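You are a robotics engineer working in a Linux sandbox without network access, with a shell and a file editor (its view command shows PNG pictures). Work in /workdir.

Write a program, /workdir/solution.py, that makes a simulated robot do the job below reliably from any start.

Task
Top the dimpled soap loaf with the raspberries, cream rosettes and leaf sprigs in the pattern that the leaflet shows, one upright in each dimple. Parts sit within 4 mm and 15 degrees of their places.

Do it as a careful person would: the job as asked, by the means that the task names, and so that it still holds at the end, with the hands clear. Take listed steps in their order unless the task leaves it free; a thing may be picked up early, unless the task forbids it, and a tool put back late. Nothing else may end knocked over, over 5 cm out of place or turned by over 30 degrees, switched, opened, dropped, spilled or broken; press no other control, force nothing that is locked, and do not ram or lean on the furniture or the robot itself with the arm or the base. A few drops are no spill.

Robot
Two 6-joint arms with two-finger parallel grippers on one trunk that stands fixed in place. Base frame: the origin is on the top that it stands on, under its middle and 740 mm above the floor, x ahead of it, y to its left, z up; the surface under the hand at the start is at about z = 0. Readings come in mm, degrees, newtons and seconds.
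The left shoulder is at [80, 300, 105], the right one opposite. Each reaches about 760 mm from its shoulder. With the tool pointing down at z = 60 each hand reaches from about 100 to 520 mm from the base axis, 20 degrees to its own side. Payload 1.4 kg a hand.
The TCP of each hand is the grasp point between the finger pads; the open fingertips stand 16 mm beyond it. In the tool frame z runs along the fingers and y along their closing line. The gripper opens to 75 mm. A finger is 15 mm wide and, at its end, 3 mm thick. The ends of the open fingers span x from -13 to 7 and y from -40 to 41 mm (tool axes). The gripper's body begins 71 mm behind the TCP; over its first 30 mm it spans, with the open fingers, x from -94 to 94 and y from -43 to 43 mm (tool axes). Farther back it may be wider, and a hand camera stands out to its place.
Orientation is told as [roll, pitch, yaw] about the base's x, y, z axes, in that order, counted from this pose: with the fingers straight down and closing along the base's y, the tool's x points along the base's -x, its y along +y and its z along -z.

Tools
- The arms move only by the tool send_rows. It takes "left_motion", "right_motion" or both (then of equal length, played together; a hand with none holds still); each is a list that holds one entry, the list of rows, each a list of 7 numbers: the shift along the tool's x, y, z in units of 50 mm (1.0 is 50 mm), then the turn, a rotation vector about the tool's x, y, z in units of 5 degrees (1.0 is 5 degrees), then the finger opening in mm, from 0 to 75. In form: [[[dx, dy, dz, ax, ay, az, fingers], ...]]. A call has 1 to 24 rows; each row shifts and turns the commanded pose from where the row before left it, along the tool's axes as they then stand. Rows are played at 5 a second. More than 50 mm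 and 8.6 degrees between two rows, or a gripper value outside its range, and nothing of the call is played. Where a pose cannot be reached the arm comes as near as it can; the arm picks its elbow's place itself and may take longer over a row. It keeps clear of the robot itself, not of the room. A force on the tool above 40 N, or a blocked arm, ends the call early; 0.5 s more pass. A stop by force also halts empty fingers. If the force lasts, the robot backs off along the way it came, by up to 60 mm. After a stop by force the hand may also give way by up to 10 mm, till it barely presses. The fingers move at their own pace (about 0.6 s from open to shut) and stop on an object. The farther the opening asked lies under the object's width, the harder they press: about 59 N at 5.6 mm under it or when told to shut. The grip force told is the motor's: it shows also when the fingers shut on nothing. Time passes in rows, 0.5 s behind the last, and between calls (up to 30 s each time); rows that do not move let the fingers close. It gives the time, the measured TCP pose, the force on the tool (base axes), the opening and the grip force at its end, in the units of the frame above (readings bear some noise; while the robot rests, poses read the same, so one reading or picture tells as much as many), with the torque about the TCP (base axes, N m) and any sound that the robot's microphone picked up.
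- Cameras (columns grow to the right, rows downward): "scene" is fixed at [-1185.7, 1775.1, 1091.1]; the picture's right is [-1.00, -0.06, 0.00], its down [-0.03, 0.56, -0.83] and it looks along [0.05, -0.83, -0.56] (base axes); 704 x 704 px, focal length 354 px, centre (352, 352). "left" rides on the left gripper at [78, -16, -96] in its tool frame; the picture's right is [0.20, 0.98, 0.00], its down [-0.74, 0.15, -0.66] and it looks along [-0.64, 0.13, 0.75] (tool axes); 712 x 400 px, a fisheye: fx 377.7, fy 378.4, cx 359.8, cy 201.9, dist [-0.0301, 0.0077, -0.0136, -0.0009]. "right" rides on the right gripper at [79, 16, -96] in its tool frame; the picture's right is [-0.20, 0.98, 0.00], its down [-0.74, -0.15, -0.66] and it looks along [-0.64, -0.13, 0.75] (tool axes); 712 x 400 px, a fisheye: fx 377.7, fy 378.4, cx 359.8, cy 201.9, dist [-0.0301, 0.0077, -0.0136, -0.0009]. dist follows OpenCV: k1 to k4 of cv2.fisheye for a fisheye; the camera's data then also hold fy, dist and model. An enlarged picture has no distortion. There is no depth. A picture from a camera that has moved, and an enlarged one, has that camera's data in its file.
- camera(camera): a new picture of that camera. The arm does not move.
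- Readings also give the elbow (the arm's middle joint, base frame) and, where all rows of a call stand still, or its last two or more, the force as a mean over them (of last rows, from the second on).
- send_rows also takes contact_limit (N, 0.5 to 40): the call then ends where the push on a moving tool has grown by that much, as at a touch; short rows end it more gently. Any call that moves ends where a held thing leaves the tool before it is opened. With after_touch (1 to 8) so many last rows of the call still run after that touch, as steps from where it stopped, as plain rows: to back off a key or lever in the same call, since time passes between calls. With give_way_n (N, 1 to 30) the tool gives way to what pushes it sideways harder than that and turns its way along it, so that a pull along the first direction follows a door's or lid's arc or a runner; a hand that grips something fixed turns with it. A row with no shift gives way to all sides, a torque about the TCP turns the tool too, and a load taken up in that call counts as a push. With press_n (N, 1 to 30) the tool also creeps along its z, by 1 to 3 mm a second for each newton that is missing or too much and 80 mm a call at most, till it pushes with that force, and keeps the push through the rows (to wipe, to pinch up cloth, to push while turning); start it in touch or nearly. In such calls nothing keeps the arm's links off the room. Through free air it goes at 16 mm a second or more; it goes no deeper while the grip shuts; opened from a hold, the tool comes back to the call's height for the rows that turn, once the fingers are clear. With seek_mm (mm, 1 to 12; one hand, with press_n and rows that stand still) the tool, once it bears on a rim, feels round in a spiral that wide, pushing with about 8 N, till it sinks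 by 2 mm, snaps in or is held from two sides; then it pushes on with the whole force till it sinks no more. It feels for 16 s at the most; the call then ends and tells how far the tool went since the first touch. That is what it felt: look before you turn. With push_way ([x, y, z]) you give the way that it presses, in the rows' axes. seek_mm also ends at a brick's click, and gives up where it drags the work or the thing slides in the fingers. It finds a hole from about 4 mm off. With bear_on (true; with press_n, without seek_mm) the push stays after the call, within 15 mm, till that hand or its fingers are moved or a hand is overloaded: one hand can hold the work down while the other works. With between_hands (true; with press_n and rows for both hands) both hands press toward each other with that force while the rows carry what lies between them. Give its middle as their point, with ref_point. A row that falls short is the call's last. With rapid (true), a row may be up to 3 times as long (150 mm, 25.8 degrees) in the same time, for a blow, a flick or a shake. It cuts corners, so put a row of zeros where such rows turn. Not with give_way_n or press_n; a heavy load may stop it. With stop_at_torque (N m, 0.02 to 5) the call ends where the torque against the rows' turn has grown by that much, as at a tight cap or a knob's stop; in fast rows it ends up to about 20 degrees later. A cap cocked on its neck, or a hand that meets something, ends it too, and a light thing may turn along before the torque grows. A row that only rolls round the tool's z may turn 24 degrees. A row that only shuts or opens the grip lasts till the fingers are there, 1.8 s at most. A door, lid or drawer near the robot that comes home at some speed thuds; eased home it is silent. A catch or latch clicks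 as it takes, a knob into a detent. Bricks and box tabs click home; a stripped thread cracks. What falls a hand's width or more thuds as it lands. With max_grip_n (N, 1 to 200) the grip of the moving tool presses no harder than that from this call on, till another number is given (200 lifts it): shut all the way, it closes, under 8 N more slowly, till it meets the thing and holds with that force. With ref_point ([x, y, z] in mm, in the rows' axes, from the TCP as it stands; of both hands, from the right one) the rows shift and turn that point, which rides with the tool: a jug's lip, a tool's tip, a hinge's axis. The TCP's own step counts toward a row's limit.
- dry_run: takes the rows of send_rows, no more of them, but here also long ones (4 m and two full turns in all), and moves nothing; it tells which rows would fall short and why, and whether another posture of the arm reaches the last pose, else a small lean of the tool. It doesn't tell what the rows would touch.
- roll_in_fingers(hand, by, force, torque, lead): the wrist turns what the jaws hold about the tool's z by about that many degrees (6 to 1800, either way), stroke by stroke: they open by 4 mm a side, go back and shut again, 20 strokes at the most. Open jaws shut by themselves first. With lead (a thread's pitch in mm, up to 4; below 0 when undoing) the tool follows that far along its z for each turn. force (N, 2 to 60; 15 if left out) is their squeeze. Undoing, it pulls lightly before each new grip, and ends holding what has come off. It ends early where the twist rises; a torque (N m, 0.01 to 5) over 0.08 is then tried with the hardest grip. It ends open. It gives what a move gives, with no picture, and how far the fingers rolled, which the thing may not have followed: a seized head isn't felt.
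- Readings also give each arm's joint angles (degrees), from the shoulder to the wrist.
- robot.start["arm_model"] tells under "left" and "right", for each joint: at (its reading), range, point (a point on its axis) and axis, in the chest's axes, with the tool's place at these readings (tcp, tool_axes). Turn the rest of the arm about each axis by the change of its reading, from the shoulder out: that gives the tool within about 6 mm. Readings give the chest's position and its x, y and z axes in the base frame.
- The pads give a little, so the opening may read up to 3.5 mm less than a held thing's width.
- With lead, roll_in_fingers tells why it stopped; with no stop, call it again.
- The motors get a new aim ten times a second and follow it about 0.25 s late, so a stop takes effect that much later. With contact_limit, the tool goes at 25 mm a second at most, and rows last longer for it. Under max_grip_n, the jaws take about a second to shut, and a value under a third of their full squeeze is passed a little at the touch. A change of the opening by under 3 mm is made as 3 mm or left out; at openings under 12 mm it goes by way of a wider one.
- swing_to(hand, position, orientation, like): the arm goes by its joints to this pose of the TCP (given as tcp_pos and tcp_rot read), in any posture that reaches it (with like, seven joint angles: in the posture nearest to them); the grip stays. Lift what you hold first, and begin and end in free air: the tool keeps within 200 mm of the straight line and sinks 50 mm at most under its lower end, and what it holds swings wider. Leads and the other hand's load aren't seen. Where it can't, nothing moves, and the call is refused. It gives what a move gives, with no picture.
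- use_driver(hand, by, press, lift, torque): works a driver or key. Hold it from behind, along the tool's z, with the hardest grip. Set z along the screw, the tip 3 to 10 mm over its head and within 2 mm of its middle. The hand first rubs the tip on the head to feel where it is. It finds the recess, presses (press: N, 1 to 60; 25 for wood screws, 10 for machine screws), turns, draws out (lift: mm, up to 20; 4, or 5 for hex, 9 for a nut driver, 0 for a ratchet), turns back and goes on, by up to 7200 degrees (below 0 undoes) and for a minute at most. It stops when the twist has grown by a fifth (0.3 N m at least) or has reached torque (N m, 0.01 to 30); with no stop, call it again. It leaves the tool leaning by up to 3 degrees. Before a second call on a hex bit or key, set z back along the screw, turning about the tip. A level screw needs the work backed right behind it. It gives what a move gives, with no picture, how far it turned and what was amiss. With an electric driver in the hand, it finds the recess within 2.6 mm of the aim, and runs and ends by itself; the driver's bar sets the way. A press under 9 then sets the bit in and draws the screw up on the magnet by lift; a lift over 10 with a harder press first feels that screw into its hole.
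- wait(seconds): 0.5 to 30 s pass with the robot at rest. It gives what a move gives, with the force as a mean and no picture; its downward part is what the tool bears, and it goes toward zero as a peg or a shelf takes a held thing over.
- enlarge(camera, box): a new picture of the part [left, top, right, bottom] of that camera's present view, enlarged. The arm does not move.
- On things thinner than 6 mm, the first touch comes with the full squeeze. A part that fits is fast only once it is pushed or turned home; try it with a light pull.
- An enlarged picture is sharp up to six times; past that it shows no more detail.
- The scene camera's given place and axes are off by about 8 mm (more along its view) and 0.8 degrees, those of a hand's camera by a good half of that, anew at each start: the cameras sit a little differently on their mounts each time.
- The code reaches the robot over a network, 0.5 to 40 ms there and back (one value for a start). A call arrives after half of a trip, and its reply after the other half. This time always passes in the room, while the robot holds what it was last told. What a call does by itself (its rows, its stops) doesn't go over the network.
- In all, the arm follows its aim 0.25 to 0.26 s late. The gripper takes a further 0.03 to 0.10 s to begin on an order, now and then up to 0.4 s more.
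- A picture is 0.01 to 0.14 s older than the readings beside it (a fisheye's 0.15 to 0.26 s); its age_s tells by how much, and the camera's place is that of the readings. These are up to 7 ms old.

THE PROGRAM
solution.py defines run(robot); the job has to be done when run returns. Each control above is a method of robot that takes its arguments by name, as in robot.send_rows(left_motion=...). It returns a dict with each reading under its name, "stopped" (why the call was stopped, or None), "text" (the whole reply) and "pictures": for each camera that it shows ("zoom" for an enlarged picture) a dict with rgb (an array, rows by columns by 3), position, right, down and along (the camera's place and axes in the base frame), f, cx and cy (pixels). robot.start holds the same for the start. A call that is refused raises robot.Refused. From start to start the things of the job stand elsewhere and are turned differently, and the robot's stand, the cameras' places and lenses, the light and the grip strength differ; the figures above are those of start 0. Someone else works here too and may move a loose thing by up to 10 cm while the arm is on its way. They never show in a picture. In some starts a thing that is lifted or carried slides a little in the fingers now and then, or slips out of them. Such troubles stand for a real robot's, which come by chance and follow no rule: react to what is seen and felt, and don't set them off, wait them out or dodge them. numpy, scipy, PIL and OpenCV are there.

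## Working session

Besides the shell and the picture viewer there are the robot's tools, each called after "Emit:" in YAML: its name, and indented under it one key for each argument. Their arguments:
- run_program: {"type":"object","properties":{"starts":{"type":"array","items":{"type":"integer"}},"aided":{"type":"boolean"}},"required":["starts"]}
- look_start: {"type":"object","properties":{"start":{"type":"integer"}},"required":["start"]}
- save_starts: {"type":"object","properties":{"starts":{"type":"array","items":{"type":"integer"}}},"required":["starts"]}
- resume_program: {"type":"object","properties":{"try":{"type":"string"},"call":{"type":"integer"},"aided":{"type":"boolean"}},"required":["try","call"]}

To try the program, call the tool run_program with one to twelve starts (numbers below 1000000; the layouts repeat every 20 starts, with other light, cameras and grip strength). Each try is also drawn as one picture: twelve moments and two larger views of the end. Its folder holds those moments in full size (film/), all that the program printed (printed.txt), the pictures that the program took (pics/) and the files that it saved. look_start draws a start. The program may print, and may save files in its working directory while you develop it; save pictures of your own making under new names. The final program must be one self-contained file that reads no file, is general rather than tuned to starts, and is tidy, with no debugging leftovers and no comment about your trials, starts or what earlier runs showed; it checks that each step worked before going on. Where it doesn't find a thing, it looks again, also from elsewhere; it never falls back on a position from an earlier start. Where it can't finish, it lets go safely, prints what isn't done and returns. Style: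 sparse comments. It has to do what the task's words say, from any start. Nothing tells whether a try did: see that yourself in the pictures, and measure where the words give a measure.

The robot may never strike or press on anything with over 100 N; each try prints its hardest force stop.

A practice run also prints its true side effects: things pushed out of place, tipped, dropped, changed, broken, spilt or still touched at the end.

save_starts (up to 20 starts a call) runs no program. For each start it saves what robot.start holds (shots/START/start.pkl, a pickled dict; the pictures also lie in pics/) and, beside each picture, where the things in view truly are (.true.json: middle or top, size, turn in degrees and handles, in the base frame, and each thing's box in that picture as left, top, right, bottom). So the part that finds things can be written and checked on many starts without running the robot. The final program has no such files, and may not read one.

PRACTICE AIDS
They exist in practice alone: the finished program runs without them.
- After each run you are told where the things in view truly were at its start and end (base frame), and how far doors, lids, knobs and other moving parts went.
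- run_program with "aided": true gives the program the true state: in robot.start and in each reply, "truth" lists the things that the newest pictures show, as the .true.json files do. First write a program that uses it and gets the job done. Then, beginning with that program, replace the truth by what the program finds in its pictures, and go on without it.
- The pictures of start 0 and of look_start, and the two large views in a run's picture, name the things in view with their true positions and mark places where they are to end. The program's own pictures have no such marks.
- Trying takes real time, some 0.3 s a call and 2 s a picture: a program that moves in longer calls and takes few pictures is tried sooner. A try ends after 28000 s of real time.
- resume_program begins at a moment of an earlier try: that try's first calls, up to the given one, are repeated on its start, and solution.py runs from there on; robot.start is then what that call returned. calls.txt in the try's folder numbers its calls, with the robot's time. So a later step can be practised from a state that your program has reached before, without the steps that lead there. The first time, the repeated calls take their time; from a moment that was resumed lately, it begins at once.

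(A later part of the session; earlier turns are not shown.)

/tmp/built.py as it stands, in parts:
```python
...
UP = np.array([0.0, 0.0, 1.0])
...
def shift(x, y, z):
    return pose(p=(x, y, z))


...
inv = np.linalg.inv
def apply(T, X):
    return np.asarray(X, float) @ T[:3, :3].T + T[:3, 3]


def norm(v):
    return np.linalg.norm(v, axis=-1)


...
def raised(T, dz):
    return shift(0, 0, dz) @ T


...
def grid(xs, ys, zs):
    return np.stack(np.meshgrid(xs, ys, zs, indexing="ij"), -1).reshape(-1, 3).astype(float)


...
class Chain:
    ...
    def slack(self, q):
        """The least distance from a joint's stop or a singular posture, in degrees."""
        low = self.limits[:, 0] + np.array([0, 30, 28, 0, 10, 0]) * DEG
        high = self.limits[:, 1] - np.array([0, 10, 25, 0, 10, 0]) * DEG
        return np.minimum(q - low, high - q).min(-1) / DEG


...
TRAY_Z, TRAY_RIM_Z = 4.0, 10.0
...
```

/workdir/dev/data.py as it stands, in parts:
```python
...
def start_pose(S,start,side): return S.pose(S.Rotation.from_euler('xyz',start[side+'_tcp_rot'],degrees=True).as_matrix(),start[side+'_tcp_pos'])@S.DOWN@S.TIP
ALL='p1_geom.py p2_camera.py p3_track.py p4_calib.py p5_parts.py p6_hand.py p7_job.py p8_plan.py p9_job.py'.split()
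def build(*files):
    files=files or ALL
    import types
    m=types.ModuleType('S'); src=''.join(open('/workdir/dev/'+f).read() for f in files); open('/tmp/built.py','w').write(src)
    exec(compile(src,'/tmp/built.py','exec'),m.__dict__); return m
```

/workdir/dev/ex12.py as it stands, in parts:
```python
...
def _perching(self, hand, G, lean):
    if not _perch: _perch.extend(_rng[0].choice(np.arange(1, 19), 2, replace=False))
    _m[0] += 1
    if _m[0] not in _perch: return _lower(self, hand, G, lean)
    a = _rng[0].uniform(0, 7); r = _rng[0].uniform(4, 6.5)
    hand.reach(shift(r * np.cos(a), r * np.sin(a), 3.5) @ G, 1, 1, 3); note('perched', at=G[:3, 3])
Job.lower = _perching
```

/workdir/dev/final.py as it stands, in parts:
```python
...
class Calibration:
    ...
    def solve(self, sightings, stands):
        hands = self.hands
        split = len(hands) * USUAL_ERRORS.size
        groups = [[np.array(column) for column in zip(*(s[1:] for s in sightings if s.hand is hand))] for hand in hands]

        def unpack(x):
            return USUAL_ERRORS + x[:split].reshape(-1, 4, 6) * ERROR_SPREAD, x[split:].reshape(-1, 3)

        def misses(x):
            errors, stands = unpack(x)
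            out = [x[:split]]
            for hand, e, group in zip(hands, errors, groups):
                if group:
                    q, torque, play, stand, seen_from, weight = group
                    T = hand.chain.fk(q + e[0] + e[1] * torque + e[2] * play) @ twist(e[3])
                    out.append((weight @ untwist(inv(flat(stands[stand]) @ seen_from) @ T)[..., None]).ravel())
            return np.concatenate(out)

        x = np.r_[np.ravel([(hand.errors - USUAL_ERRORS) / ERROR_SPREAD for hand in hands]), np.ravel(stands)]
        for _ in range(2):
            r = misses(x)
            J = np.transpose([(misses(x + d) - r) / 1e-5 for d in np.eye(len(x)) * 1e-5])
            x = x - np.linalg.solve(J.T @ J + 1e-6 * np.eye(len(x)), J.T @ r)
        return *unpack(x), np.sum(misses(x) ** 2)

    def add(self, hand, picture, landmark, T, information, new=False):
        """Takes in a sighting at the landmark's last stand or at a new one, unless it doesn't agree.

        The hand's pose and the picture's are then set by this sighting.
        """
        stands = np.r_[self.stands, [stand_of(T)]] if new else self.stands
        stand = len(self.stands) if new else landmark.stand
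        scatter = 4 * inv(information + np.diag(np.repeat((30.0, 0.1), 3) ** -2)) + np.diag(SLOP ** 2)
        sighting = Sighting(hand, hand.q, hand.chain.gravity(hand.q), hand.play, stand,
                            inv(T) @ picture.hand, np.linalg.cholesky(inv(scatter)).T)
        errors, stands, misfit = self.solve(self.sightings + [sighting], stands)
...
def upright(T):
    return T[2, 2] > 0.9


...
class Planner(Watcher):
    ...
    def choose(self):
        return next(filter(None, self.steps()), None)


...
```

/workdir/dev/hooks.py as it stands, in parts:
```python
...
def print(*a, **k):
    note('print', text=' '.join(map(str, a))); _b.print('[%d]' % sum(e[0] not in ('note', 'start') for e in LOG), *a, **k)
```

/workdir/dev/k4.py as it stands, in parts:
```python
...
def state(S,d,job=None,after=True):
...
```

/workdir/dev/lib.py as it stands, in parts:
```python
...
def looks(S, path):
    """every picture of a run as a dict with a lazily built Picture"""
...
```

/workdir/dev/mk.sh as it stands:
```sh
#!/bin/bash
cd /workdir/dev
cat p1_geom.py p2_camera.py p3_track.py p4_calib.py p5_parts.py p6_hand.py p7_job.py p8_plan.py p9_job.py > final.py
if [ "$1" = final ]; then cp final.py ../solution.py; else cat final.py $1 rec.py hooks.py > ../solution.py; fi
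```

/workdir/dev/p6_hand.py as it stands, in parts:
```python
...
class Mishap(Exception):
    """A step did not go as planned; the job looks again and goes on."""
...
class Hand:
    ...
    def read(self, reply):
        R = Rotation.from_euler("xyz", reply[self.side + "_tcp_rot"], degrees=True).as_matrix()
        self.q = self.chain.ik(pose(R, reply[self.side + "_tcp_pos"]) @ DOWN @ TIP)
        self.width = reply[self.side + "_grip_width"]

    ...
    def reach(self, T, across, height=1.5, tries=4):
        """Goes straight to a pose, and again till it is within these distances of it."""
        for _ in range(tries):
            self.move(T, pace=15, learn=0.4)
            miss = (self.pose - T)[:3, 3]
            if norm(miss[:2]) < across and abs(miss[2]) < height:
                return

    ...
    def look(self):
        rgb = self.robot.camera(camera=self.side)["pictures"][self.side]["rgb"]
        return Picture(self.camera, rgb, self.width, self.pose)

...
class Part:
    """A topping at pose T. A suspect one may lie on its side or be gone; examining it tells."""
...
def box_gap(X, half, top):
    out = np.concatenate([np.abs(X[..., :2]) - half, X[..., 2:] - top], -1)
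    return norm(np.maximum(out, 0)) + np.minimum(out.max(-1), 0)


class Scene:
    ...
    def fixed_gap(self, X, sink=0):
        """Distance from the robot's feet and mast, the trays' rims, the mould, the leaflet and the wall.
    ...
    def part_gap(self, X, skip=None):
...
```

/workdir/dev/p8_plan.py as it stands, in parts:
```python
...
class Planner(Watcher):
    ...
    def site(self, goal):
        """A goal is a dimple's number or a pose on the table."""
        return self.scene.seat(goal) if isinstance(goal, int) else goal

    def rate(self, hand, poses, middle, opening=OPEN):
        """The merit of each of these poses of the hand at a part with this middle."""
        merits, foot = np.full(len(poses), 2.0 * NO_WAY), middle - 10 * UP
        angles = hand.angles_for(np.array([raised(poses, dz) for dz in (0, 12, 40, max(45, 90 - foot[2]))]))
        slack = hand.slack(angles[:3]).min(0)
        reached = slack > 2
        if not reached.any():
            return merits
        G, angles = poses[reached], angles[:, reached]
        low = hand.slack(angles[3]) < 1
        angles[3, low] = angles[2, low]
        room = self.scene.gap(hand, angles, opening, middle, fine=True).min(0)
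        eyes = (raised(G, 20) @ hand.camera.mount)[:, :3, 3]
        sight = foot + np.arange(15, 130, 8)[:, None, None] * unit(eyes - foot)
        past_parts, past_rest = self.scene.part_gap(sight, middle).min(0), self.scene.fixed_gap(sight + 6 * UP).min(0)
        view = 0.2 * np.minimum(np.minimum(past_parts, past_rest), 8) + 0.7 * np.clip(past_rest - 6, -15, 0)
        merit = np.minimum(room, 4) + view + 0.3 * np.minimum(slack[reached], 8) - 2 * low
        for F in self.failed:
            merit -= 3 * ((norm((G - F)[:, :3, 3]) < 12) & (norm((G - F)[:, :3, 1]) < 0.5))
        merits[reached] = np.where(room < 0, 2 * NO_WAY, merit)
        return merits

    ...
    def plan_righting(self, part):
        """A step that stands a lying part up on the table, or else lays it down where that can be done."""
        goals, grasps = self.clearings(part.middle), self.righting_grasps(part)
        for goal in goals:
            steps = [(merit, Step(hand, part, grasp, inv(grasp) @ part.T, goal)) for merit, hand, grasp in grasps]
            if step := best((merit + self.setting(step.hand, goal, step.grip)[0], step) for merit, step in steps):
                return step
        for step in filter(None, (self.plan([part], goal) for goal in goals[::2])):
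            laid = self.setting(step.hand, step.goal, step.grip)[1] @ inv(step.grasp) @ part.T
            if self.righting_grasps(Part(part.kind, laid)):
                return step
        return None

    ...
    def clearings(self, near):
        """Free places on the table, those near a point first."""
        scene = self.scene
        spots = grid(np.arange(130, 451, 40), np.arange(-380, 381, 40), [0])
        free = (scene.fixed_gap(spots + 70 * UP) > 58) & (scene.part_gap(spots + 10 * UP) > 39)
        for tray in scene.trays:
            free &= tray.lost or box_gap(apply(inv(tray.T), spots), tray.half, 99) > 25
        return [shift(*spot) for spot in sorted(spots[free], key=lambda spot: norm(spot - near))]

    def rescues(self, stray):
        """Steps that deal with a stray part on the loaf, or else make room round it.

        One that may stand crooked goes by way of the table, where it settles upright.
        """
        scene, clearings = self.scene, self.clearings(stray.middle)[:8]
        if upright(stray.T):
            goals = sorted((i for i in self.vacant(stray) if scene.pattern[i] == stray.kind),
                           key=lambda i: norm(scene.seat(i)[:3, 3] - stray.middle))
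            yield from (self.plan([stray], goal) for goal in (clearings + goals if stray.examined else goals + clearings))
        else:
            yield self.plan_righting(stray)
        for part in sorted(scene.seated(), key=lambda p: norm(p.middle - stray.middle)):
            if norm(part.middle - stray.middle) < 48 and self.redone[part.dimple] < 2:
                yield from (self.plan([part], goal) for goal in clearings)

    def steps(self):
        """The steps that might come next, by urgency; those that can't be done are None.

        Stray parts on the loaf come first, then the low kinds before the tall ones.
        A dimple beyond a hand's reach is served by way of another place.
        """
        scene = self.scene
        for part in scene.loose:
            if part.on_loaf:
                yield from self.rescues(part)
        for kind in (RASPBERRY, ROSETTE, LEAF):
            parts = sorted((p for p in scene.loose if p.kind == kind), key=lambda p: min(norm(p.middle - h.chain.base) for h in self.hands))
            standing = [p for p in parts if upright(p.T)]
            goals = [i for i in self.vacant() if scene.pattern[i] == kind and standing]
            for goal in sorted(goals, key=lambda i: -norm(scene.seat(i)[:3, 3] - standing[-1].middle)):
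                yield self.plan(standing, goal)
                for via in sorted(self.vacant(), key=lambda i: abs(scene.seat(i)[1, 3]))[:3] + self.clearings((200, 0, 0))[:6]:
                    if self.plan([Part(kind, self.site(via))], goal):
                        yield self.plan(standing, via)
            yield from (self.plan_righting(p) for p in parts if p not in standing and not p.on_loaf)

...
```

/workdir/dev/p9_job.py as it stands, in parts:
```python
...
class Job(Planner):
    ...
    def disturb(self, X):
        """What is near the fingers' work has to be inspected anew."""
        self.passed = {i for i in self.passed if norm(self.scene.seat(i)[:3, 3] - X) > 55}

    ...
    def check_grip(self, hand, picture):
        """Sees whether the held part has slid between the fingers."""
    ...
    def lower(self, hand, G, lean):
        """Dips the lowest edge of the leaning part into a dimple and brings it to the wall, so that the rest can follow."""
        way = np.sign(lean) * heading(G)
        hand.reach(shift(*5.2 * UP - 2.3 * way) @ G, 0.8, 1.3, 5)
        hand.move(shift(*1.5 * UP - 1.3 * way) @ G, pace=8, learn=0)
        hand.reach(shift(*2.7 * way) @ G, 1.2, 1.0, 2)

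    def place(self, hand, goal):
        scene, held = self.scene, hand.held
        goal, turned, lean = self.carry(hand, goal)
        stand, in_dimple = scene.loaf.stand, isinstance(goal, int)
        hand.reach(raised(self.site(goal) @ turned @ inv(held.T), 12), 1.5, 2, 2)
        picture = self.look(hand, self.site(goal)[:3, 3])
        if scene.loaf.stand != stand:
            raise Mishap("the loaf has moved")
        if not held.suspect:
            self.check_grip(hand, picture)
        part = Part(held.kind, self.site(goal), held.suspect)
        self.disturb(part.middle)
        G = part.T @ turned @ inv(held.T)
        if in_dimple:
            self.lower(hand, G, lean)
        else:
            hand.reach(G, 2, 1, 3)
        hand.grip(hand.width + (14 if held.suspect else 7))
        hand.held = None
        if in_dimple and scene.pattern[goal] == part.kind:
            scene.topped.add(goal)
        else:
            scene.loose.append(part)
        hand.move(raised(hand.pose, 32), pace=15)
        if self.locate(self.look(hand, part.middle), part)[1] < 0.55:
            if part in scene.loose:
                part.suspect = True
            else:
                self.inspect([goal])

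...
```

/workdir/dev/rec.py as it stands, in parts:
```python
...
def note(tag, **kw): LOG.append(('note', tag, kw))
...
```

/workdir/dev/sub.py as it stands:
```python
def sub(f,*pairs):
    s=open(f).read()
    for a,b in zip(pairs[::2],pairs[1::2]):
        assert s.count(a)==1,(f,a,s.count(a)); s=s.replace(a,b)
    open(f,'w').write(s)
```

```bash
cd /workdir/dev; cat > x.py <<'E'
from sub import sub
sub('p8_plan.py',
'''        """Free places on the table, those near a point first."""
        scene = self.scene
        spots = grid(np.arange(130, 451, 40), np.arange(-380, 381, 40), [0])
        free = (scene.fixed_gap(spots + 70 * UP) > 58) & (scene.part_gap(spots + 10 * UP) > 39)
        for tray in scene.trays:
            free &= tray.lost or box_gap(apply(inv(tray.T), spots), tray.half, 99) > 25
        return [shift(*spot) for spot in sorted(spots[free], key=lambda spot: norm(spot - near))]
''','''        """Free places, first those near a point and those on a tray, whose outline guides the hand."""
        scene = self.scene
        spots = grid(np.arange(130, 451, 40), np.arange(-380, 381, 40), [0])
        free = (scene.fixed_gap(spots + 70 * UP) > 58) & (scene.part_gap(spots + 10 * UP) > 39)
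        for tray in (tray for tray in scene.trays if not tray.lost):
            outside = box_gap(apply(inv(tray.T), spots), tray.half, 99)
            free &= np.abs(outside) > 30
            spots[outside < 0, 2] = TRAY_Z
        return [shift(*spot) for spot in sorted(spots[free], key=lambda spot: norm(spot - near) - 200 * (spot[2] > 0))]
''',
'''        merit = np.minimum(room, 4) + view + 0.3 * np.minimum(slack[reached], 8) - 2 * low
''','''        stretch = 0.02 * max(norm(foot - hand.chain.base) - 350, 0)
        merit = np.minimum(room, 4) + view + 0.3 * np.minimum(slack[reached], 8) - 2 * low - stretch
''',
'''self.clearings(stray.middle)[:8]''','''self.clearings(stray.middle)[:24]''',
'''        One that may stand crooked goes by way of the table, where it settles upright.
''','''        One that may stand crooked goes by way of level ground, where it settles upright.
''',
'''self.clearings((200, 0, 0))[:6]:''','''self.clearings((200, 0, 0))[:24]:''',
'''        """A goal is a dimple's number or a pose on the table."""''','''        """A goal is a dimple's number or the pose of a clearing."""''',
'''        """A step that stands a lying part up on the table, or else''','''        """A step that stands a lying part up on a clearing, or else''')
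sub('p9_job.py',
'''        hand.reach(raised(self.site(goal) @ turned @ inv(held.T), 12), 1.5, 2, 2)
        picture = self.look(hand, self.site(goal)[:3, 3])
        if scene.loaf.stand != stand:
            raise Mishap("the loaf has moved")
        if not held.suspect:
            self.check_grip(hand, picture)
        part = Part(held.kind, self.site(goal), held.suspect)
        self.disturb(part.middle)
        G = part.T @ turned @ inv(held.T)
        if in_dimple:
            self.lower(hand, G, lean)
        else:
            hand.reach(G, 2, 1, 3)
''','''        for _ in range(2):
            hand.reach(raised(self.site(goal) @ turned @ inv(held.T), 12), 1.5, 2, 2)
            picture = self.look(hand, self.site(goal)[:3, 3])
            if scene.loaf.stand != stand:
                raise Mishap("the loaf has moved")
            if not held.suspect:
                self.check_grip(hand, picture)
            part = Part(held.kind, self.site(goal), held.suspect)
            self.disturb(part.middle)
            G = part.T @ turned @ inv(held.T)
            if not in_dimple:
                hand.reach(G, 2, 1, 3)
                break
            if self.lower(hand, G, lean):
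                break
''',
'''        """Dips the lowest edge of the leaning part into a dimple and brings it to the wall, so that the rest can follow."""
''','''        """Dips the lowest edge of the leaning part into a dimple and brings it to the wall, so that the rest can follow.

        Returns whether the hand got down all the way.
        """
''',
'''        hand.reach(shift(*2.7 * way) @ G, 1.2, 1.0, 2)
''','''        hand.reach(shift(*2.7 * way) @ G, 1.2, 1.0, 2)
        return (hand.pose - G)[2, 3] < 1.8
''')
s=open('ex12.py').read().replace("note('perched', at=G[:3, 3])","note('perched', at=G[:3, 3]); return True"); open('ex12.py','w').write(s)
E
python x.py; for s in 26 39 43 45 50; do echo == $s; python k1.py ../runs/018_start$s | cut -c1-130; done
```

```text
== 26
295 >> forced drop of cream rosette at [ 311. -125.  137.]
305  examined W (335 -118 10) -> (336 -117 10) t0 y103 kept 3 true (346 -124 11) t0
397 pick r W (336 -117 10) t0 y103 tilt 10
502 >> forced drop of leaf sprig at [187. -13. 122.]
519  examined L (186 -29 87) -> (185 -28 86) t101 y-95 kept 6 true (168 -30 86) t0
519 pick r R (179 -54 83) t0 y0 tilt 10
519 >> unseat 8 R 
523 >> a raspberry doesn't look as expected share 0.67 true (190 -55 83) t0
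539  examined R (179 -52 83) -> (179 -53 83) t0 y14 kept 7 true (190 -55 83) t0
539 pick r W (209 -38 83) t0 y0 tilt -0
539 >> unseat 15 W 
550   to (290 -100 0)
556 pick r L (185 -28 86) t101 y-95 tilt -0
567   to (330 -20 0)
582  examined L (330 -20 10) -> (329 -22 9) t101 y-114 kept 3 true -
582 pick r R (179 -53 83) t0 y14 tilt -0
596   to (290 -180 0)
602 pick r R (290 -180 10) t0 y0 tilt 10
627 pick r W (289 -103 10) t0 y162 tilt -0
670 pick r L (329 -22 9) t101 y-114 tilt 40
683   to (330 -100 0)
698  examined L (330 -100 10) -> (329 -97 10) t0 y-6 kept 3 true -
698 pick r L (329 -97 10) t0 y-6 tilt 10
760 >> unseat 17 R suspect
766  examined R (225 44 83) -> (224 43 83) t0 y-137 kept 3 true (238 40 85) t13
766 pick l R (224 43 83) t0 y-137 tilt -0
777   to (330 60 0)
784 pick l R (330 60 10) t0 y0 tilt 10
== 39
278 >> forced drop of cream rosette at [ 353. -118.  153.]
291  examined W (401 -107 10) -> (400 -108 9) t101 y29 kept 3 true (406 -109 9) t100
399  forgot W (351 -351 14) t0 y133 true (355 -353 15) t0
399 >> a cream rosette doesn't look as expected share 0.00 true (355 -353 15) t0
406  examined W (358 -322 14) -> (357 -321 14) t0 y-166 kept 3 true (362 -324 15) t0
427 pick l W (400 -108 9) t101 y29 tilt 28
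439 >> the fingers missed a cream rosette
456  examined W (399 -106 9) -> (399 -106 9) t101 y42 GONE 6 true (396 -128 9) t100
465  examined W (392 -129 10) -> (391 -126 9) t101 y80 kept 3 true (396 -128 9) t100
465 pick r W (391 -126 9) t101 y80 tilt -0
476   to (450 -340 0)
490  examined W (450 -340 10) -> (448 -338 9) t101 y99 kept 3 true (453 -342 9) t100
490 pick r W (448 -338 9) t101 y99 tilt 40
505   to (170 -180 0)
521  examined W (170 -180 10) -> (170 -179 10) t0 y169 kept 3 true (177 -181 11) t0
521 pick r W (170 -179 10) t0 y169 tilt -0
621 >> forced drop of leaf sprig at [301. -48. 122.]
642  examined L (283 -59 87) -> (288 -56 86) t101 y-173 kept 7 true (290 -59 86) t100
642 pick l R (283 -38 83) t0 y0 tilt 10
642 >> unseat 8 R 
653   to (170 -60 0)
659 pick r W (295 -78 83) t0 y0 tilt -0
659 >> unseat 7 W 
664 >> a cream rosette doesn't look as expected share 0.76 true (301 -79 86) t14
682  examined W (297 -80 83) -> (298 -77 83) t101 y34 kept 7 true (301 -79 86) t14
682 pick r R (263 -66 83) t0 y0 tilt 20
682 >> unseat 1 R 
686 >> a raspberry doesn't look as expected share 0.68 true (269 -66 83) t0
698  examined R (263 -64 83) -> (264 -65 83) t0 y-5 kept 5 true (269 -66 83) t0
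698 pick r R (315 -50 83) t0 y0 tilt -0
698 >> unseat 14 R 
710   to (410 -60 0)
718 pick r W (298 -77 83) t101 y34 tilt 10
729   to (170 -140 0)
745  examined W (170 -140 10) -> (174 -138 10) t0 y171 kept 3 true (179 -139 11) t0
745 pick l L (288 -56 86) t101 y-173 tilt -34
759   to (410 20 0)
772  examined L (410 20 10) -> (410 26 10) t0 y-132 kept 3 true (417 23 13) t0
772 pick r R (264 -65 83) t0 y-5 tilt -0
786   to (130 -100 0)
794 pick r R (130 -100 10) t0 y0 tilt 10
817 pick l R (169 -59 10) t0 y-48 tilt -0
845 pick r R (408 -63 10) t0 y-130 tilt -0
868 pick r W (174 -138 10) t0 y171 tilt 10
954 pick l L (410 26 10) t0 y-132 tilt 10
1020 >> unseat 4 R suspect
1028 >> unseat 9 L suspect
1041  examined R (227 55 83) -> (226 57 83) t0 y80 kept 6 true (232 54 85) t12
1050  examined L (271 3 83) -> (274 0 85) t0 y148 kept 4 true (278 -1 88) t17
1050 pick r R (226 56 83) t0 y80 tilt 10
1066   to (130 60 0)
1075 pick l L (274 0 85) t0 y148 tilt 10
1094   to (170 -60 0)
1100 pick l R (130 60 10) t0 y0 tilt -0
1125 pick l L (174 -60 10) t0 y-155 tilt -0
== 43
312  forgot W (263 -236 14) t0 y38 true (273 -241 15) t0
334  examined W (268 -245 14) -> (267 -245 14) t0 y-19 kept 3 true (273 -241 15) t0
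348 >> forced drop of cream rosette at [315.  26. 131.]
363  examined W (325 28 87) -> (325 28 87) t0 y-70 kept 5 true (325 32 87) t0
363 pick l R (320 45 83) t0 y0 tilt 10
363 >> unseat 8 R 
375   to (210 -20 0)
381 pick l W (325 28 87) t0 y-70 tilt 10
394   to (170 20 0)
401 pick l R (210 -20 10) t0 y0 tilt -0
494 pick l W (170 20 10) t0 y0 tilt -0
529 >> forced drop of leaf sprig at [366.  33. 136.]
540  examined L (343 48 87) -> (342 49 86) t101 y-176 kept 3 true -
540 pick l W (343 70 83) t0 y0 tilt -0
540 >> unseat 15 W 
555   to (410 180 0)
561 pick l R (350 29 83) t0 y0 tilt 10
561 >> unseat 14 R 
575   to (210 -20 0)
581 pick l L (342 49 86) t101 y-176 tilt 40
586 >> a leaf sprig doesn't look as expected share 0.38 true -
593  examined L (342 49 86) -> (342 55 86) t101 y-173 kept 3 true -
593 pick l L (342 55 86) t101 y-173 tilt 40
603   to (170 60 0)
617  examined L (170 60 10) -> (168 56 10) t0 y-149 kept 3 true -
617 pick l R (210 -20 10) t0 y0 tilt -0
640 pick l W (410 180 10) t0 y0 tilt 10
652 >> the left hand was stopped: stopped in row 12 (left hand): the held thi
666  examined W (385 135 10) -> (381 134 9) t101 y119 kept 3 true (380 140 9) t100
666 pick l W (381 134 9) t101 y119 tilt -0
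670 >> a cream rosette doesn't look as expected share 0.00 true (380 140 9) t100
690  examined W (381 134 9) -> (381 135 9) t101 y116 kept 7 true (380 140 9) t100
690 pick l W (381 135 9) t101 y116 tilt -0
702   to (210 -100 0)
717  examined W (210 -100 10) -> (206 -101 9) t101 y-59 kept 3 true (210 -99 9) t100
717 pick r W (206 -101 9) t101 y-59 tilt -34
728   to (170 -60 0)
743  examined W (170 -60 10) -> (168 -62 10) t0 y51 kept 3 true (172 -60 11) t0
743 pick l W (168 -62 10) t0 y51 tilt -0
768 pick l L (168 56 10) t0 y-149 tilt -0
938 >> unseat 4 R suspect
951  examined R (275 144 83) -> (277 143 84) t0 y108 kept 5 true (276 147 85) t14
951 pick l R (277 143 84) t0 y108 tilt 10
963   to (170 140 0)
969 pick l R (170 140 10) t0 y0 tilt -0
== 45
121 >> a raspberry doesn't look as expected share 0.00 true (166 162 14) t0
128  examined R (183 162 14) -> (183 162 14) t0 y-178 GONE 3 true -
140  examined R (102 147 14) -> (102 147 14) t0 y-85 kept 3 true (86 145 14) t0
247 >> forced drop of raspberry at [ 250. -110.  126.]
258  examined R (252 -114 87) -> (253 -113 85) t0 y-110 kept 3 true (241 -113 85) t18
258 pick l R (253 -113 85) t0 y-110 tilt 20
272   to (170 -180 0)
323 pick l R (170 -180 10) t0 y0 tilt 20
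348  forgot L (587 -279 14) t0 y126 true (571 -265 17) t0
357  forgot L (590 -213 14) t0 y-169 true -
366  examined L (579 -271 14) -> (580 -271 14) t0 y-38 kept 3 true (571 -265 17) t0
372  examined L (583 -207 14) -> (583 -206 14) t0 y-59 kept 3 true -
455 >> the right hand was stopped: stopped in row 6 (right hand): the held th
465  examined W (518 -267 14) -> (517 -266 14) t0 y156 kept 3 true (508 -262 15) t0
588 >> forced drop of leaf sprig at [ 441. -120.  129.]
611  examined L (520 -47 10) -> (523 -47 9) t101 y34 kept 3 true (512 -42 9) t100
682 pick r L (523 -47 9) t101 y34 tilt 28
686 >> a leaf sprig doesn't look as expected share 0.00 true (512 -42 9) t100
693  examined L (523 -47 9) -> (523 -48 9) t101 y27 kept 3 true (512 -42 9) t100
693 pick r L (523 -48 9) t101 y27 tilt 28
705   to (290 60 0)
720  examined L (290 60 10) -> (296 61 9) t101 y26 kept 3 true (283 62 9) t100
720 pick l L (296 61 9) t101 y26 tilt -0
731   to (250 260 0)
744  examined L (250 260 10) -> (251 261 9) t101 y-8 kept 3 true -
744 pick l L (251 261 9) t101 y-8 tilt -28
755   to (290 300 0)
771  examined L (290 300 10) -> (289 307 10) t0 y61 kept 3 true -
771 pick l L (289 307 10) t0 y61 tilt -0
783   to (250 60 0)
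791 pick r L (250 60 10) t0 y0 tilt -0
849 >> unseat 9 L suspect
856  examined L (323 -120 83) -> (323 -123 84) t0 y106 kept 3 true -
856 pick r L (323 -123 84) t0 y106 tilt 10
867   to (250 -220 0)
873 pick r L (250 -220 10) t0 y0 tilt -0
== 50
75 >> new stand loaf [142.9  24.8   1.3]
80 >> new stand tray1 [ 285.3 -298.5    1.6]
83 >> new stand tray0 [279.4 282.9   1.5]
179 >> forced drop of raspberry at [277. 281. 120.]
189  examined R (276 281 14) -> (277 280 14) t0 y77 kept 3 true (278 281 14) t0
500 >> forced drop of leaf sprig at [138.  24. 124.]
513  examined L (161 21 87) -> (161 21 86) t101 y-21 kept 3 true (166 20 86) t100
513 pick r L (161 21 86) t101 y-21 tilt -0
526   to (250 -20 0)
541  examined L (250 -20 10) -> (252 -20 9) t101 y-128 kept 3 true (255 -21 9) t100
585 pick r L (252 -20 9) t101 y-128 tilt -0
598   to (290 20 0)
613  examined L (290 20 10) -> (292 21 9) t101 y-127 kept 3 true (295 20 9) t100
613 pick r L (292 21 9) t101 y-127 tilt 34
625   to (330 60 0)
641  examined L (330 60 10) -> (333 57 10) t0 y-4 kept 3 true (338 57 13) t0
641 pick r L (333 57 10) t0 y-4 tilt 10
699 >> unseat 1 R suspect
708 >> unseat 10 R suspect
727  examined R (99 -30 83) -> (98 -29 83) t101 y90 kept 7 true (103 -33 85) t16
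733  examined R (155 63 83) -> (153 62 85) t0 y-98 kept 3 true (156 62 85) t16
733 pick r R (98 -29 83) t101 y90 tilt 28
746 >> the right hand was stopped: stopped in row 1 (right hand): the held th
777  examined R (100 -25 87) -> (101 -30 83) t0 y22 kept 7 true (106 -31 83) t0
777 pick l R (153 62 85) t0 y-98 tilt -0
790   to (250 -20 0)
796 pick r R (101 -30 83) t0 y22 tilt -0
811   to (250 -100 0)
817 pick r R (250 -100 10) t0 y0 tilt -0
839 pick r R (249 -19 10) t0 y134 tilt -0
```

```bash
cd /workdir/dev; ./mk.sh; cat > x.py <<'E'
from k4 import *
import time
S=build()
d=[d for d in looks(S,'../runs/018_start47') if d['n']<=642][-1]; job,hand,p=state(S,d); sc=job.scene
print([tuple(c[:3,3].astype(int).tolist()) for c in job.clearings(np.array([281,-148,9.]))[:26]])
t=time.time(); step=job.choose(); print(time.time()-t, step.hand.side, step.part.middle, step.grasp[:3,2], step.goal if isinstance(step.goal,int) else step.goal[:3,3])
d=[d for d in looks(S,'../runs/018_start47') if d['n']<=120][-1]; job,hand,p=state(S,d); sc=job.scene
t=time.time(); step=job.choose(); print(time.time()-t, step.hand.side, step.part.middle, step.grasp[:3,2], step.goal)
E
python x.py
```

```text
[(290, -220, 4), (250, -220, 4), (210, -220, 4), (290, -260, 4), (250, -260, 4), (170, -220, 4), (210, -260, 4), (170, -260, 4), (170, -100, 0), (130, -100, 0), (130, -60, 0), (130, -20, 0), (370, -340, 0), (130, 20, 0), (410, -340, 0), (290, -380, 0), (250, -380, 0), (330, -380, 0), (210, -380, 0), (370, -380, 0), (250, 300, 4), (210, 300, 4), (450, -340, 0), (170, -380, 0), (410, -380, 0), (450, -380, 0)]
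0.8662271499633789 right [ 280.3 -146.4    9.2] [-0.0  0.2 -1.0] [ 210.0 -220.0    4.0]
0.4851846694946289 left [ 180.1  328.9   14.0] [ 0.0  0.0 -1.0] 6
```

```bash
cd /workdir; ls; cat mk.sh; wc -l dev/p*.py solution.py; ls runs | tail -15
```

```text
dev
pics
runs
shots
solution.py
start0
   161 dev/p1_geom.py
    65 dev/p2_camera.py
   263 dev/p3_track.py
    81 dev/p4_calib.py
   172 dev/p5_parts.py
   267 dev/p6_hand.py
   366 dev/p7_job.py
   185 dev/p8_plan.py
   304 dev/p9_job.py
    14 dev/pv.py
  1949 solution.py
  3827 total
017_start35
017_start37
017_start39
018_start24
018_start26
018_start33
018_start39
018_start41
018_start43
018_start45
018_start47
018_start48
018_start50
018_start52
018_start54cat: mk.sh: No such file or directory
```

```bash
cd /workdir/dev; cat mk.sh; ls; cat p7_job.py
```

```text
#!/bin/bash
cd /workdir/dev
cat p1_geom.py p2_camera.py p3_track.py p4_calib.py p5_parts.py p6_hand.py p7_job.py p8_plan.py p9_job.py > final.py
if [ "$1" = final ]; then cp final.py ../solution.py; else cat final.py $1 rec.py hooks.py > ../solution.py; fi
a1.py
a2.py
a3.py
a4.py
a5.py
a6.py
a7.py
b1.py
b2.py
c1.py
c10.py
c2.py
c3.py
c4.py
c5.py
c6.py
c7.py
c8.py
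c9.py
cam.py
d1.py
d2.py
data.py
e1.py
e2.py
ex1.py
ex10.py
ex11.py
ex12.py
ex2.py
ex3.py
ex4.py
ex5.py
ex6.py
ex7.py
ex8.py
ex9.py
ex_common.py
f1.py
f2.py
f3.py
final.py
fing.pkl
fing.py
fing2.py
g0.py
g1.py
g2.py
g3.py
g4.py
g5.py
h1.py
h2.py
hooks.py
i1.py
i2.py
i3.py
insp.py
k1.py
k2.py
k3.py
k4.py
kin.py
lay.py
lib.py
loaf1.py
logs.py
m0.py
m1.py
m2.py
m3.py
m4.py
m5.py
m6.py
mb.py
mk.sh
mock.py
mounts.pkl
n1.py
n2.py
n3.py
n4.py
nom.pkl
old
p1_geom.py
p2_camera.py
p3_track.py
p4_calib.py
p5_parts.py
p6_hand.py
p7_job.py
p8_plan.py
p9_job.py
pv.py
rec.py
replay.py
rows.npy
s1.py
sub.py
t1.py
t10.py
t11.py
t12.py
t13.py
t14.py
t15.py
t16.py
t2.py
t3.py
t4.py
t5.py
t6.py
t7.py
t8.py
t9.py
view.py
x.py
y1.py
y2.py


# ---------------------------------------------------------------- getting about

CARRY_Z = 120
OPEN, AJAR, WIDE = 29, 36, 75


class Mover:
    def __init__(self, robot):
        self.hands = []
        self.hands += [Hand(robot, side, self.hands) for side in ("left", "right")]
        self.scene = Scene(self.hands)
        random = np.random.default_rng(0).uniform((-90, -35, 30, -20, -55, -112), (90, 50, 130, 98, 55, 112), (12000, 6)) * DEG
        self.postures = {}
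        for hand in self.hands:
            T = hand.chain.fk(random)
            useful = (T[:, 2, 3] > 130) & (T[:, 0, 3] > 100) & (np.abs(T[:, 1, 3]) < 470) & (T[:, 2, 2] < -0.45)
            self.postures[hand] = random[useful & (hand.chain.slack(random) > 7)]

    def margin(self, hand):
        return 11 if hand.sightings > 4 else 22

    def above(self, hand, T):
        """The pose straight above, as near carrying height as the arm gets."""
        poses = np.array([raised(T, dz) for dz in np.arange(max(CARRY_Z - T[2, 3], 0), -0.1, -6)])
        return poses[np.argmax(hand.slack(hand.angles_for(poses)) > 1)]

    def rise(self, hand):
        """The way up to carrying height, as a list that is empty if the hand is there."""
        T = self.above(hand, hand.pose)
        return [T] if T[2, 3] > hand.pose[2, 3] + 4 and hand.slack(hand.angles_for(T)) > 0 else []

    def route(self, hand, goal, detours=1500):
        """Clear waypoints from where the hand is to these joint angles, or None."""
        def clear(a, b):
            gaps = self.scene.gap(hand, np.linspace(a, b, 24))
            return gaps.min() >= min(self.margin(hand), gaps[0] - 1, gaps[-1] - 1)

        rise = self.rise(hand)
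        start = hand.angles_for(rise[0]) if rise else hand.angles
        if clear(start, goal):
            return rise + [goal]
        arches = (start + goal) / 2 + np.outer([4, 8, 14, 22], (0, -DEG, 0, 0, 0, 0))
        vias = self.postures[hand]
        vias = np.r_[arches, vias[np.argsort(norm(vias - start) + norm(vias - goal))[:detours]]]
        for via in vias[(self.scene.gap(hand, vias) > self.margin(hand)) & (hand.slack(vias) > 2)]:
            if clear(start, via) and clear(via, goal):
                return rise + [via, goal]
        return None

    def travel(self, hand, goal):
        way = self.route(hand, hand.angles_for(goal))
        if way is None:
            raise Mishap(f"the {hand.side} hand finds no clear way")
        hand.move(*way)

    def park(self, hand):
        if np.abs(hand.angles - hand.home).max() > 8 * DEG:
            self.travel(hand, hand.chain.fk(hand.home))

    def employ(self, hand):
        for other in self.hands:
            if other is not hand:
                self.park(other)


# ---------------------------------------------------------------- looking

def side_view(k):
    """The k-th of a series of slanting directions that go all round."""
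    return unit(UP + 0.8 * turn(2, 2.4 * k)[:3, 0])


class Watcher(Mover):
    def __init__(self, robot):
        super().__init__(robot)
        self.calibration = Calibration(self.hands)
        self.visited = {hand: np.zeros((0, 6)) for hand in self.hands}
        self.loss, self.searched, self.wary = None, True, False

    def draw_back(self, hand):
        p = hand.pose[:3, 3]
        hand.move(grasp_pose((min(p[0] - 60, 290), p[1], max(p[2], 135)), 0, 12 * DEG), hand.home)

    def get_ready(self, hand):
        """Measures where the camera sits behind its fingers, and its colour cast."""
        for attempt in range(4):
            hand.move(hand.angles_for(grasp_pose(hand.chain.base + (190, 0, 145), (25 * attempt - 30) * DEG * hand.sign, 12 * DEG)))
            pictures = []
            for opening in (18, 45, WIDE):
                hand.grip(opening)
                pictures.append(hand.look())
            fit = fit_fingers(pictures)
            if fit.share() > 0.65:
                hand.camera.mount = inv(fit.T) @ hand.camera.mount
                hand.camera.cast += white_balance(pictures[-1])
                hand.ready = True
                return self.park(hand)
        raise Mishap(f"the {hand.side} camera doesn't make out its fingers")

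    def quality(self, camera, free, eyes, spots, face=UP, distance=320):
        """How well each spot is seen from each of these camera poses, from 0 to 1."""
        V = spots - eyes[:, None, :3, 3]
        seen = np.minimum(sample(free, camera.project(V @ eyes[:, :3, :3])) / 25, 1)
        steep = np.clip((-unit(V) @ face - 0.45) / 0.4, 0, 1)
        near = np.clip(2 - norm(V) / distance, 0, 1)
        if not self.scene.loaf.lost:
            for z in (45, RIM_Z):
                crossing = spots + V * ((z - spots[:, 2]) / np.minimum(V[..., 2], -1))[..., None]
                seen *= (box_gap(apply(inv(self.scene.loaf.T), crossing), OUTER, 100) > 10) | (spots[:, 2] > 40)
        return seen * steep * near

    def sight(self, hand, picture, landmark):
        """Whether the picture shows the landmark where it was or where it has been moved to."""
        scene, before, add = self.scene, landmark.T, partial(self.calibration.add, hand, picture, landmark)
        robot, tall = scene.robot_bodies(hand), scene.tall_bodies()
        screens = robot if landmark is scene.loaf else robot + tall
        riders = [p for p in scene.parts() if landmark.under(p.middle) and p.on_loaf == (landmark is scene.loaf)]

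        def fit_at(guess, doubt):
            bodies = [apply(guess @ inv(before), part.body()) for part in riders]
            return landmark.fit(picture, picture.free(screens + bodies), guess, doubt)

        def fits():
            if not landmark.lost and hand.sightings > 3:
                spots = apply(before, grid(*np.outer(landmark.half, np.linspace(-1, 1, 7)), [landmark.top]))
                free = picture.free(screens)
                if np.mean(sample(free, picture.project(spots)) > 3) > 0.15 and norm(spots - picture.eye[:3, 3]).min() < 400:
                    for doubt in (3, 7) if landmark is scene.loaf else (3,):
                        yield fit_at(before, doubt), False
                if landmark.glimpse is None and np.mean(self.quality(hand.camera, free, picture.eye[None], spots) > 0.1) < 0.2:
                    return
            for guess in landmark.guesses(picture, picture.free(screens + tall[:not scene.card.lost])):
                fit = fit_at(landmark.nearest_turn(guess), 20)
                if before is not None:
                    yield fit, False
                yield fit, True

        if not any(fit is not None and add(fit.T, fit.information, new) for fit, new in fits()):
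            return False
        for part in scene.loose:
            if part in riders:
                part.T = landmark.T @ inv(before) @ part.T
            elif landmark in scene.trays and landmark.under(part.middle):
                part.T = raised(part.T, TRAY_Z)
        return True

    def look(self, hand, at=None):
        """A picture that knows which landmarks it shows; the nearest of them sets the hand's pose.

        When looking at a point on a landmark, only that one counts.
        """
        picture, scene = hand.look(), self.scene
        landmarks = [scene.loaf] + scene.trays * (hand.sightings > 3 and not scene.card.lost)
        landmarks = [m for m in landmarks if at is not None and m.under(at)] or landmarks
        landmarks.sort(key=lambda m: -np.inf if m.lost else -box_gap(apply(inv(m.T), picture.hand[:3, 3]), m.half, m.top))
        picture.shows = [landmark for landmark in landmarks if self.sight(hand, picture, landmark)]
        if scene.card.lost and hand.sightings > 2:
            stand, scene.pattern, glimpse = read_leaflet(picture)
            scene.card.glimpse = scene.card.glimpse if glimpse is None else glimpse
            if stand is not None:
                self.calibration.add(hand, picture, scene.card, stand, np.zeros((6, 6)), True)
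        return picture

    def facing(self, hand, X):
        """Postures that have a point near the middle of the picture."""
        out = X - hand.chain.base
        yaws = np.arctan2(out[1], out[0]) + np.arange(-105, 106, 15) * DEG
        yaw, tilt, z = grid(yaws, np.arange(-16, 21, 9) * DEG, (min(X[2] + 92, 130), 150)).T
        T = grasp_pose(X, yaw, tilt)
        back = T[:, :3, :3] @ (0.25, 0, -1)
        T[:, :3, 3] += back * ((z - X[2]) / back[:, 2])[:, None]
        angles = hand.angles_for(T)
        return angles[hand.slack(angles) > 3]

    def survey(self, spots, wanted, distance=320, face=UP, hands=None, variety=0.5, at=None):
        """Takes the picture that shows most of the wanted spots, and lowers the wish for those.

        A point to look at is brought into the picture's middle where the arms allow.
        """
        choices = []
        for hand in hands or [h for h in self.hands if h.held is None]:
            postures = self.postures[hand] if at is None else np.r_[self.postures[hand], self.facing(hand, at)]
            free = cv2.distanceTransform(1 - hand.camera.blind(WIDE), cv2.DIST_L2, 3)
            merit = self.quality(hand.camera, free, hand.chain.fk(postures) @ hand.camera.mount, spots, face, distance) @ wanted
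            visits = np.exp(-norm(postures[:, None] - self.visited[hand][-20:]) ** 2 / 0.6).sum(1)
            merit *= variety ** visits * (1 - 0.04 * norm(postures - hand.angles))
            merit[len(self.postures[hand]):] *= 12
            choices += [(merit[i], hand, postures[i]) for i in np.argsort(-merit)[:600]]
        for _, hand, goal in sorted(choices, key=lambda choice: -choice[0]):
            if self.scene.gap(hand, goal, WIDE) > self.margin(hand) + 10 and hand.slack(goal) > 3:
                self.employ(hand)
                hand.opening = hand.opening if self.rise(hand) else WIDE
                way = self.route(hand, goal, 25)
                if way:
                    break
        else:
            raise Mishap("there is no place to look from")
        self.visited[hand] = np.r_[self.visited[hand], [goal]]
        hand.move(*way)
        if hand.opening != WIDE:
            hand.grip(WIDE)
        picture = self.look(hand, at)
        wanted *= 1 - 0.85 * self.quality(hand.camera, picture.free(), picture.eye[None], spots, face, distance)[0]
        return hand, picture

    def table_spots(self, z):
        """Places all over the table, with a weight that is highest ahead of the robot."""
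        spots = grid(np.arange(60, 661, 50), np.arange(-525, 526, 50), [z])
        return spots, np.exp(-((spots[:, 0] - 270) / 280) ** 2 - (spots[:, 1] / 600) ** 2)

    def find_loaf(self):
        spots, wanted = self.table_spots(SOAP_Z)
        wanted *= np.exp(-(spots[:, 1] / 250) ** 2)
        for _ in range(12):
            if not self.scene.loaf.lost:
                return
            self.survey(spots, wanted, 380)
        raise Mishap("the loaf is not to be seen")

    def calibrate(self, hand):
        """Looks at the loaf from all sorts of postures."""
        for k in range(16):
            if hand.sightings >= 8:
                return
            spots = apply(self.scene.loaf.T, grid((-160, -80, 0, 80, 160), (-45, 45), [SOAP_Z]))
            self.survey(spots, np.ones(len(spots)), (300, 190)[k % 2], hands=[hand], variety=0.25)
        raise Mishap(f"the {hand.side} camera doesn't make out the loaf")

    def find_leaflet(self):
        spots = grid((450, 550), np.arange(-400, 401, 50), (100, 200))
        card, wanted = self.scene.card, np.ones(len(spots))
        for k in range(14):
            if not card.lost:
                return
            if card.glimpse is None or k % 3 == 2:
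                self.survey(spots, wanted, 450, unit(np.array([-2, 0, 1])))
            else:
                ahead = unit(card.glimpse * (1, 1, 0))
                across = np.outer(np.arange(-200, 201, 50), np.cross(UP, ahead))
                field = np.concatenate([card.glimpse + across + k * (0.5 * ahead + UP) for k in (-55, 0, 55)])
                self.survey(field, np.ones(len(field)), 400, unit(UP - 2 * ahead))
        raise Mishap("the leaflet can't be read")

    def view(self, picture, middle, screens=()):
        """The picture, and what of it is free of these screens and of the parts in front of a part with this middle."""
        eye = picture.eye[:3, 3]
        nearer = [p.body() for p in self.scene.parts() if 15 < norm(p.middle - middle) < 70 and norm(p.middle - eye) < norm(middle - eye)]
        return picture, picture.free([*screens, *nearer])

    def locate(self, picture, part, screens=()):
        """The fit of a part's outline near where it is thought to be, and the share of the outline that it met."""
        fit = fit_part([self.view(picture, part.middle, screens)], part.kind, part.T)
        return (part.T, 0) if fit is None else (fit.T, fit.share(least=35 if screens else 15))

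    def missing(self):
        """The kinds of which fewer parts are known than the pattern needs."""
        known = [part.kind for part in self.scene.parts()] + [hand.held.kind for hand in self.hands if hand.held]
        return [kind for kind in range(3) if known.count(kind) < self.scene.pattern.count(kind)]

    def note_loss(self, X):
        self.loss, self.searched, self.wary = X, False, True

    def forget(self, part):
        self.scene.loose.remove(part)
        self.note_loss(part.middle)

    def note_spot(self, picture, free, screens, kind, X):
        """Takes what is spotted at X for a known part or for a new one."""
        scene, floor = self.scene, self.scene.floor(X)
        X = picture.hit(picture.project(X), floor + 10)
        part = Part(kind, shift(*centre_on(self.view(picture, X, screens), kind, X, floor)[:2], floor), self.wary)
        part.T, share = self.locate(picture, part, screens)
        same = [p for p in scene.parts() if min(norm(p.middle - X), norm(p.middle - part.middle)) < 17]
        if same:
            if share > 0.55 and not same[0].examined and norm(X - picture.eye[:3, 3]) < 300:
                same[0].kind, same[0].T = kind, part.T
            return
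        in_sight, sought = np.mean(sample(free, picture.project(X + 12 * circle(12))) > 2), self.wary and kind in self.missing()
        if in_sight == 1 and (sought or share > 0.65) or sought and in_sight > 0.6 and share > (0.45, 0.68, 0.45)[kind]:
            scene.loose.append(part)

    def note_parts(self, hand, picture):
        """Brings the list of loose parts up to date. The loaf is searched only after something went wrong."""
        scene = self.scene
        robot = scene.robot_bodies(hand)
        screens = robot + scene.tall_bodies()
        free = picture.free(screens)
        for part in [p for p in scene.loose if not p.on_loaf]:
            seen = self.quality(hand.camera, free, picture.eye[None], part.middle[None])[0, 0] > 0.6
            if seen and not could_be(part.kind, core_tone(picture, free, part.T)):
                self.forget(part)
        for kind, X in spot_parts(picture, free, TRAY_Z):
            if scene.fixed_gap(X + 10 * UP) > 5:
                self.note_spot(picture, free, screens, kind, X)
        for tray in (tray for tray in scene.trays if tray not in picture.shows):
            others = [p.middle for p in scene.loose if not p.on_loaf and not tray.under(p.middle)]
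            if borne := [X for X in others if tray.bears(picture, free, X)]:
                tray.glimpse = np.mean(borne, 0)
        if self.wary and self.missing() and scene.loaf in picture.shows:
            stars = [apply(scene.loaf.T, star + grid((-9, 9), (-9, 9), (0, 10))) for star in STARS]
            others = stars + [part.body() for part in scene.parts() if part.on_loaf]
            for kind, X in spot_parts(picture, picture.free(robot + others), SOAP_Z):
                if kind in self.missing() and box_gap(apply(inv(scene.loaf.T), X), INNER, 200) < -4:
                    self.note_spot(picture, picture.free(robot), robot + stars, kind, X)

    def fit_attitudes(self, view, part):
        """Score and pose of a part as standing and as lying in each direction. One on its head counts as lying."""
        picture, X = view[0], centre_on(view, part.kind, part.middle, self.scene.floor(part.middle))
        for T in attitudes(X, self.scene.floor(X), 12):
            fit = fit_part([view], part.kind, T, (4, 4, 3))
            if fit is None or upright(T) and on_its_head(picture, part.kind, fit.T):
                yield 0, T
            else:
                seen = apply(fit.T, 10 * UP)
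                yield fit.score() + 0.015 * upright(T), shift(*picture.hit(picture.project(seen), apply(T, 10 * UP)[2]) - seen) @ fit.T

    def examine(self, part):
        """Looks at a part from several sides to tell whether it stands or lies; forgets it if it isn't there."""
        scene, views, rows, scores = self.scene, [], [], np.zeros(2)
        for k in range(7):
            spots = part.middle + 12 * circle(8)
            hand, picture = self.survey(spots, np.ones(8), 170, side_view(k), at=part.middle)
            if self.quality(hand.camera, picture.free(scene.robot_bodies(hand)), picture.eye[None], spots, UP, 200).mean() > 0.3:
                views.append(self.view(picture, part.middle))
                rows.append(list(self.fit_attitudes(views[-1], part)))
                scores = np.mean([[score for score, _ in row] for row in rows], 0)
            if len(rows) > 2 and (scores.max() < 0.2 or scores.max() > 0.4 and abs(scores[0] - scores[1:].max()) > 0.04):
                break
        part.suspect, part.examined = False, part.examined + 1
        if scores.max() > 0.3:
            weights, poses = zip(*(row[scores.argmax()] for row in rows))
            middle = np.average([apply(T, 10 * UP) for T in poses], 0, np.power(weights, 4))
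            part.T = poses[np.argmax(weights)]
            part.T = shift(*middle - part.middle) @ part.T
            if part.kind == LEAF and not upright(part.T) and sum(leafiness(*view, T) for view, T in zip(views, poses)) < 0:
                centre = shift(*apply(part.T, 12 * UP))
                part.T = centre @ turn(2, np.pi) @ inv(centre) @ part.T
        if scores.max() <= 0.3 or any(norm(p.middle - part.middle) < 12 for p in scene.parts() if p is not part):
            self.forget(part)

    def examine_suspects(self):
        for part in [p for p in self.scene.loose if p.suspect]:
            self.examine(part)

    def find_parts(self, looks, near=None):
        """Searches the table and the loaf, or what is near a point, till no part is missing."""
        spots, wanted = self.table_spots(12)
        spots[[self.scene.loaf.under(spot) for spot in spots], 2] = SOAP_Z + 10
        if near is not None:
            wanted = np.exp(-(norm((spots - near)[:, :2]) / 90) ** 2)
        for _ in range(looks):
            if self.missing():
                self.note_parts(*self.survey(spots, wanted, 320 if near is None else 240))
                self.examine_suspects()
        self.find_trays()

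    def find_trays(self):
        """Looks round the parts that seem to stand on a tray which isn't known to be there."""
        for tray in (tray for tray in self.scene.trays if tray.glimpse is not None):
            spots, wanted = tray.glimpse + 100 * circle(12), np.ones(12)
            for _ in range(6):
                if tray.glimpse is not None:
                    self.note_parts(*self.survey(spots, wanted, 260))
            tray.glimpse = None
```

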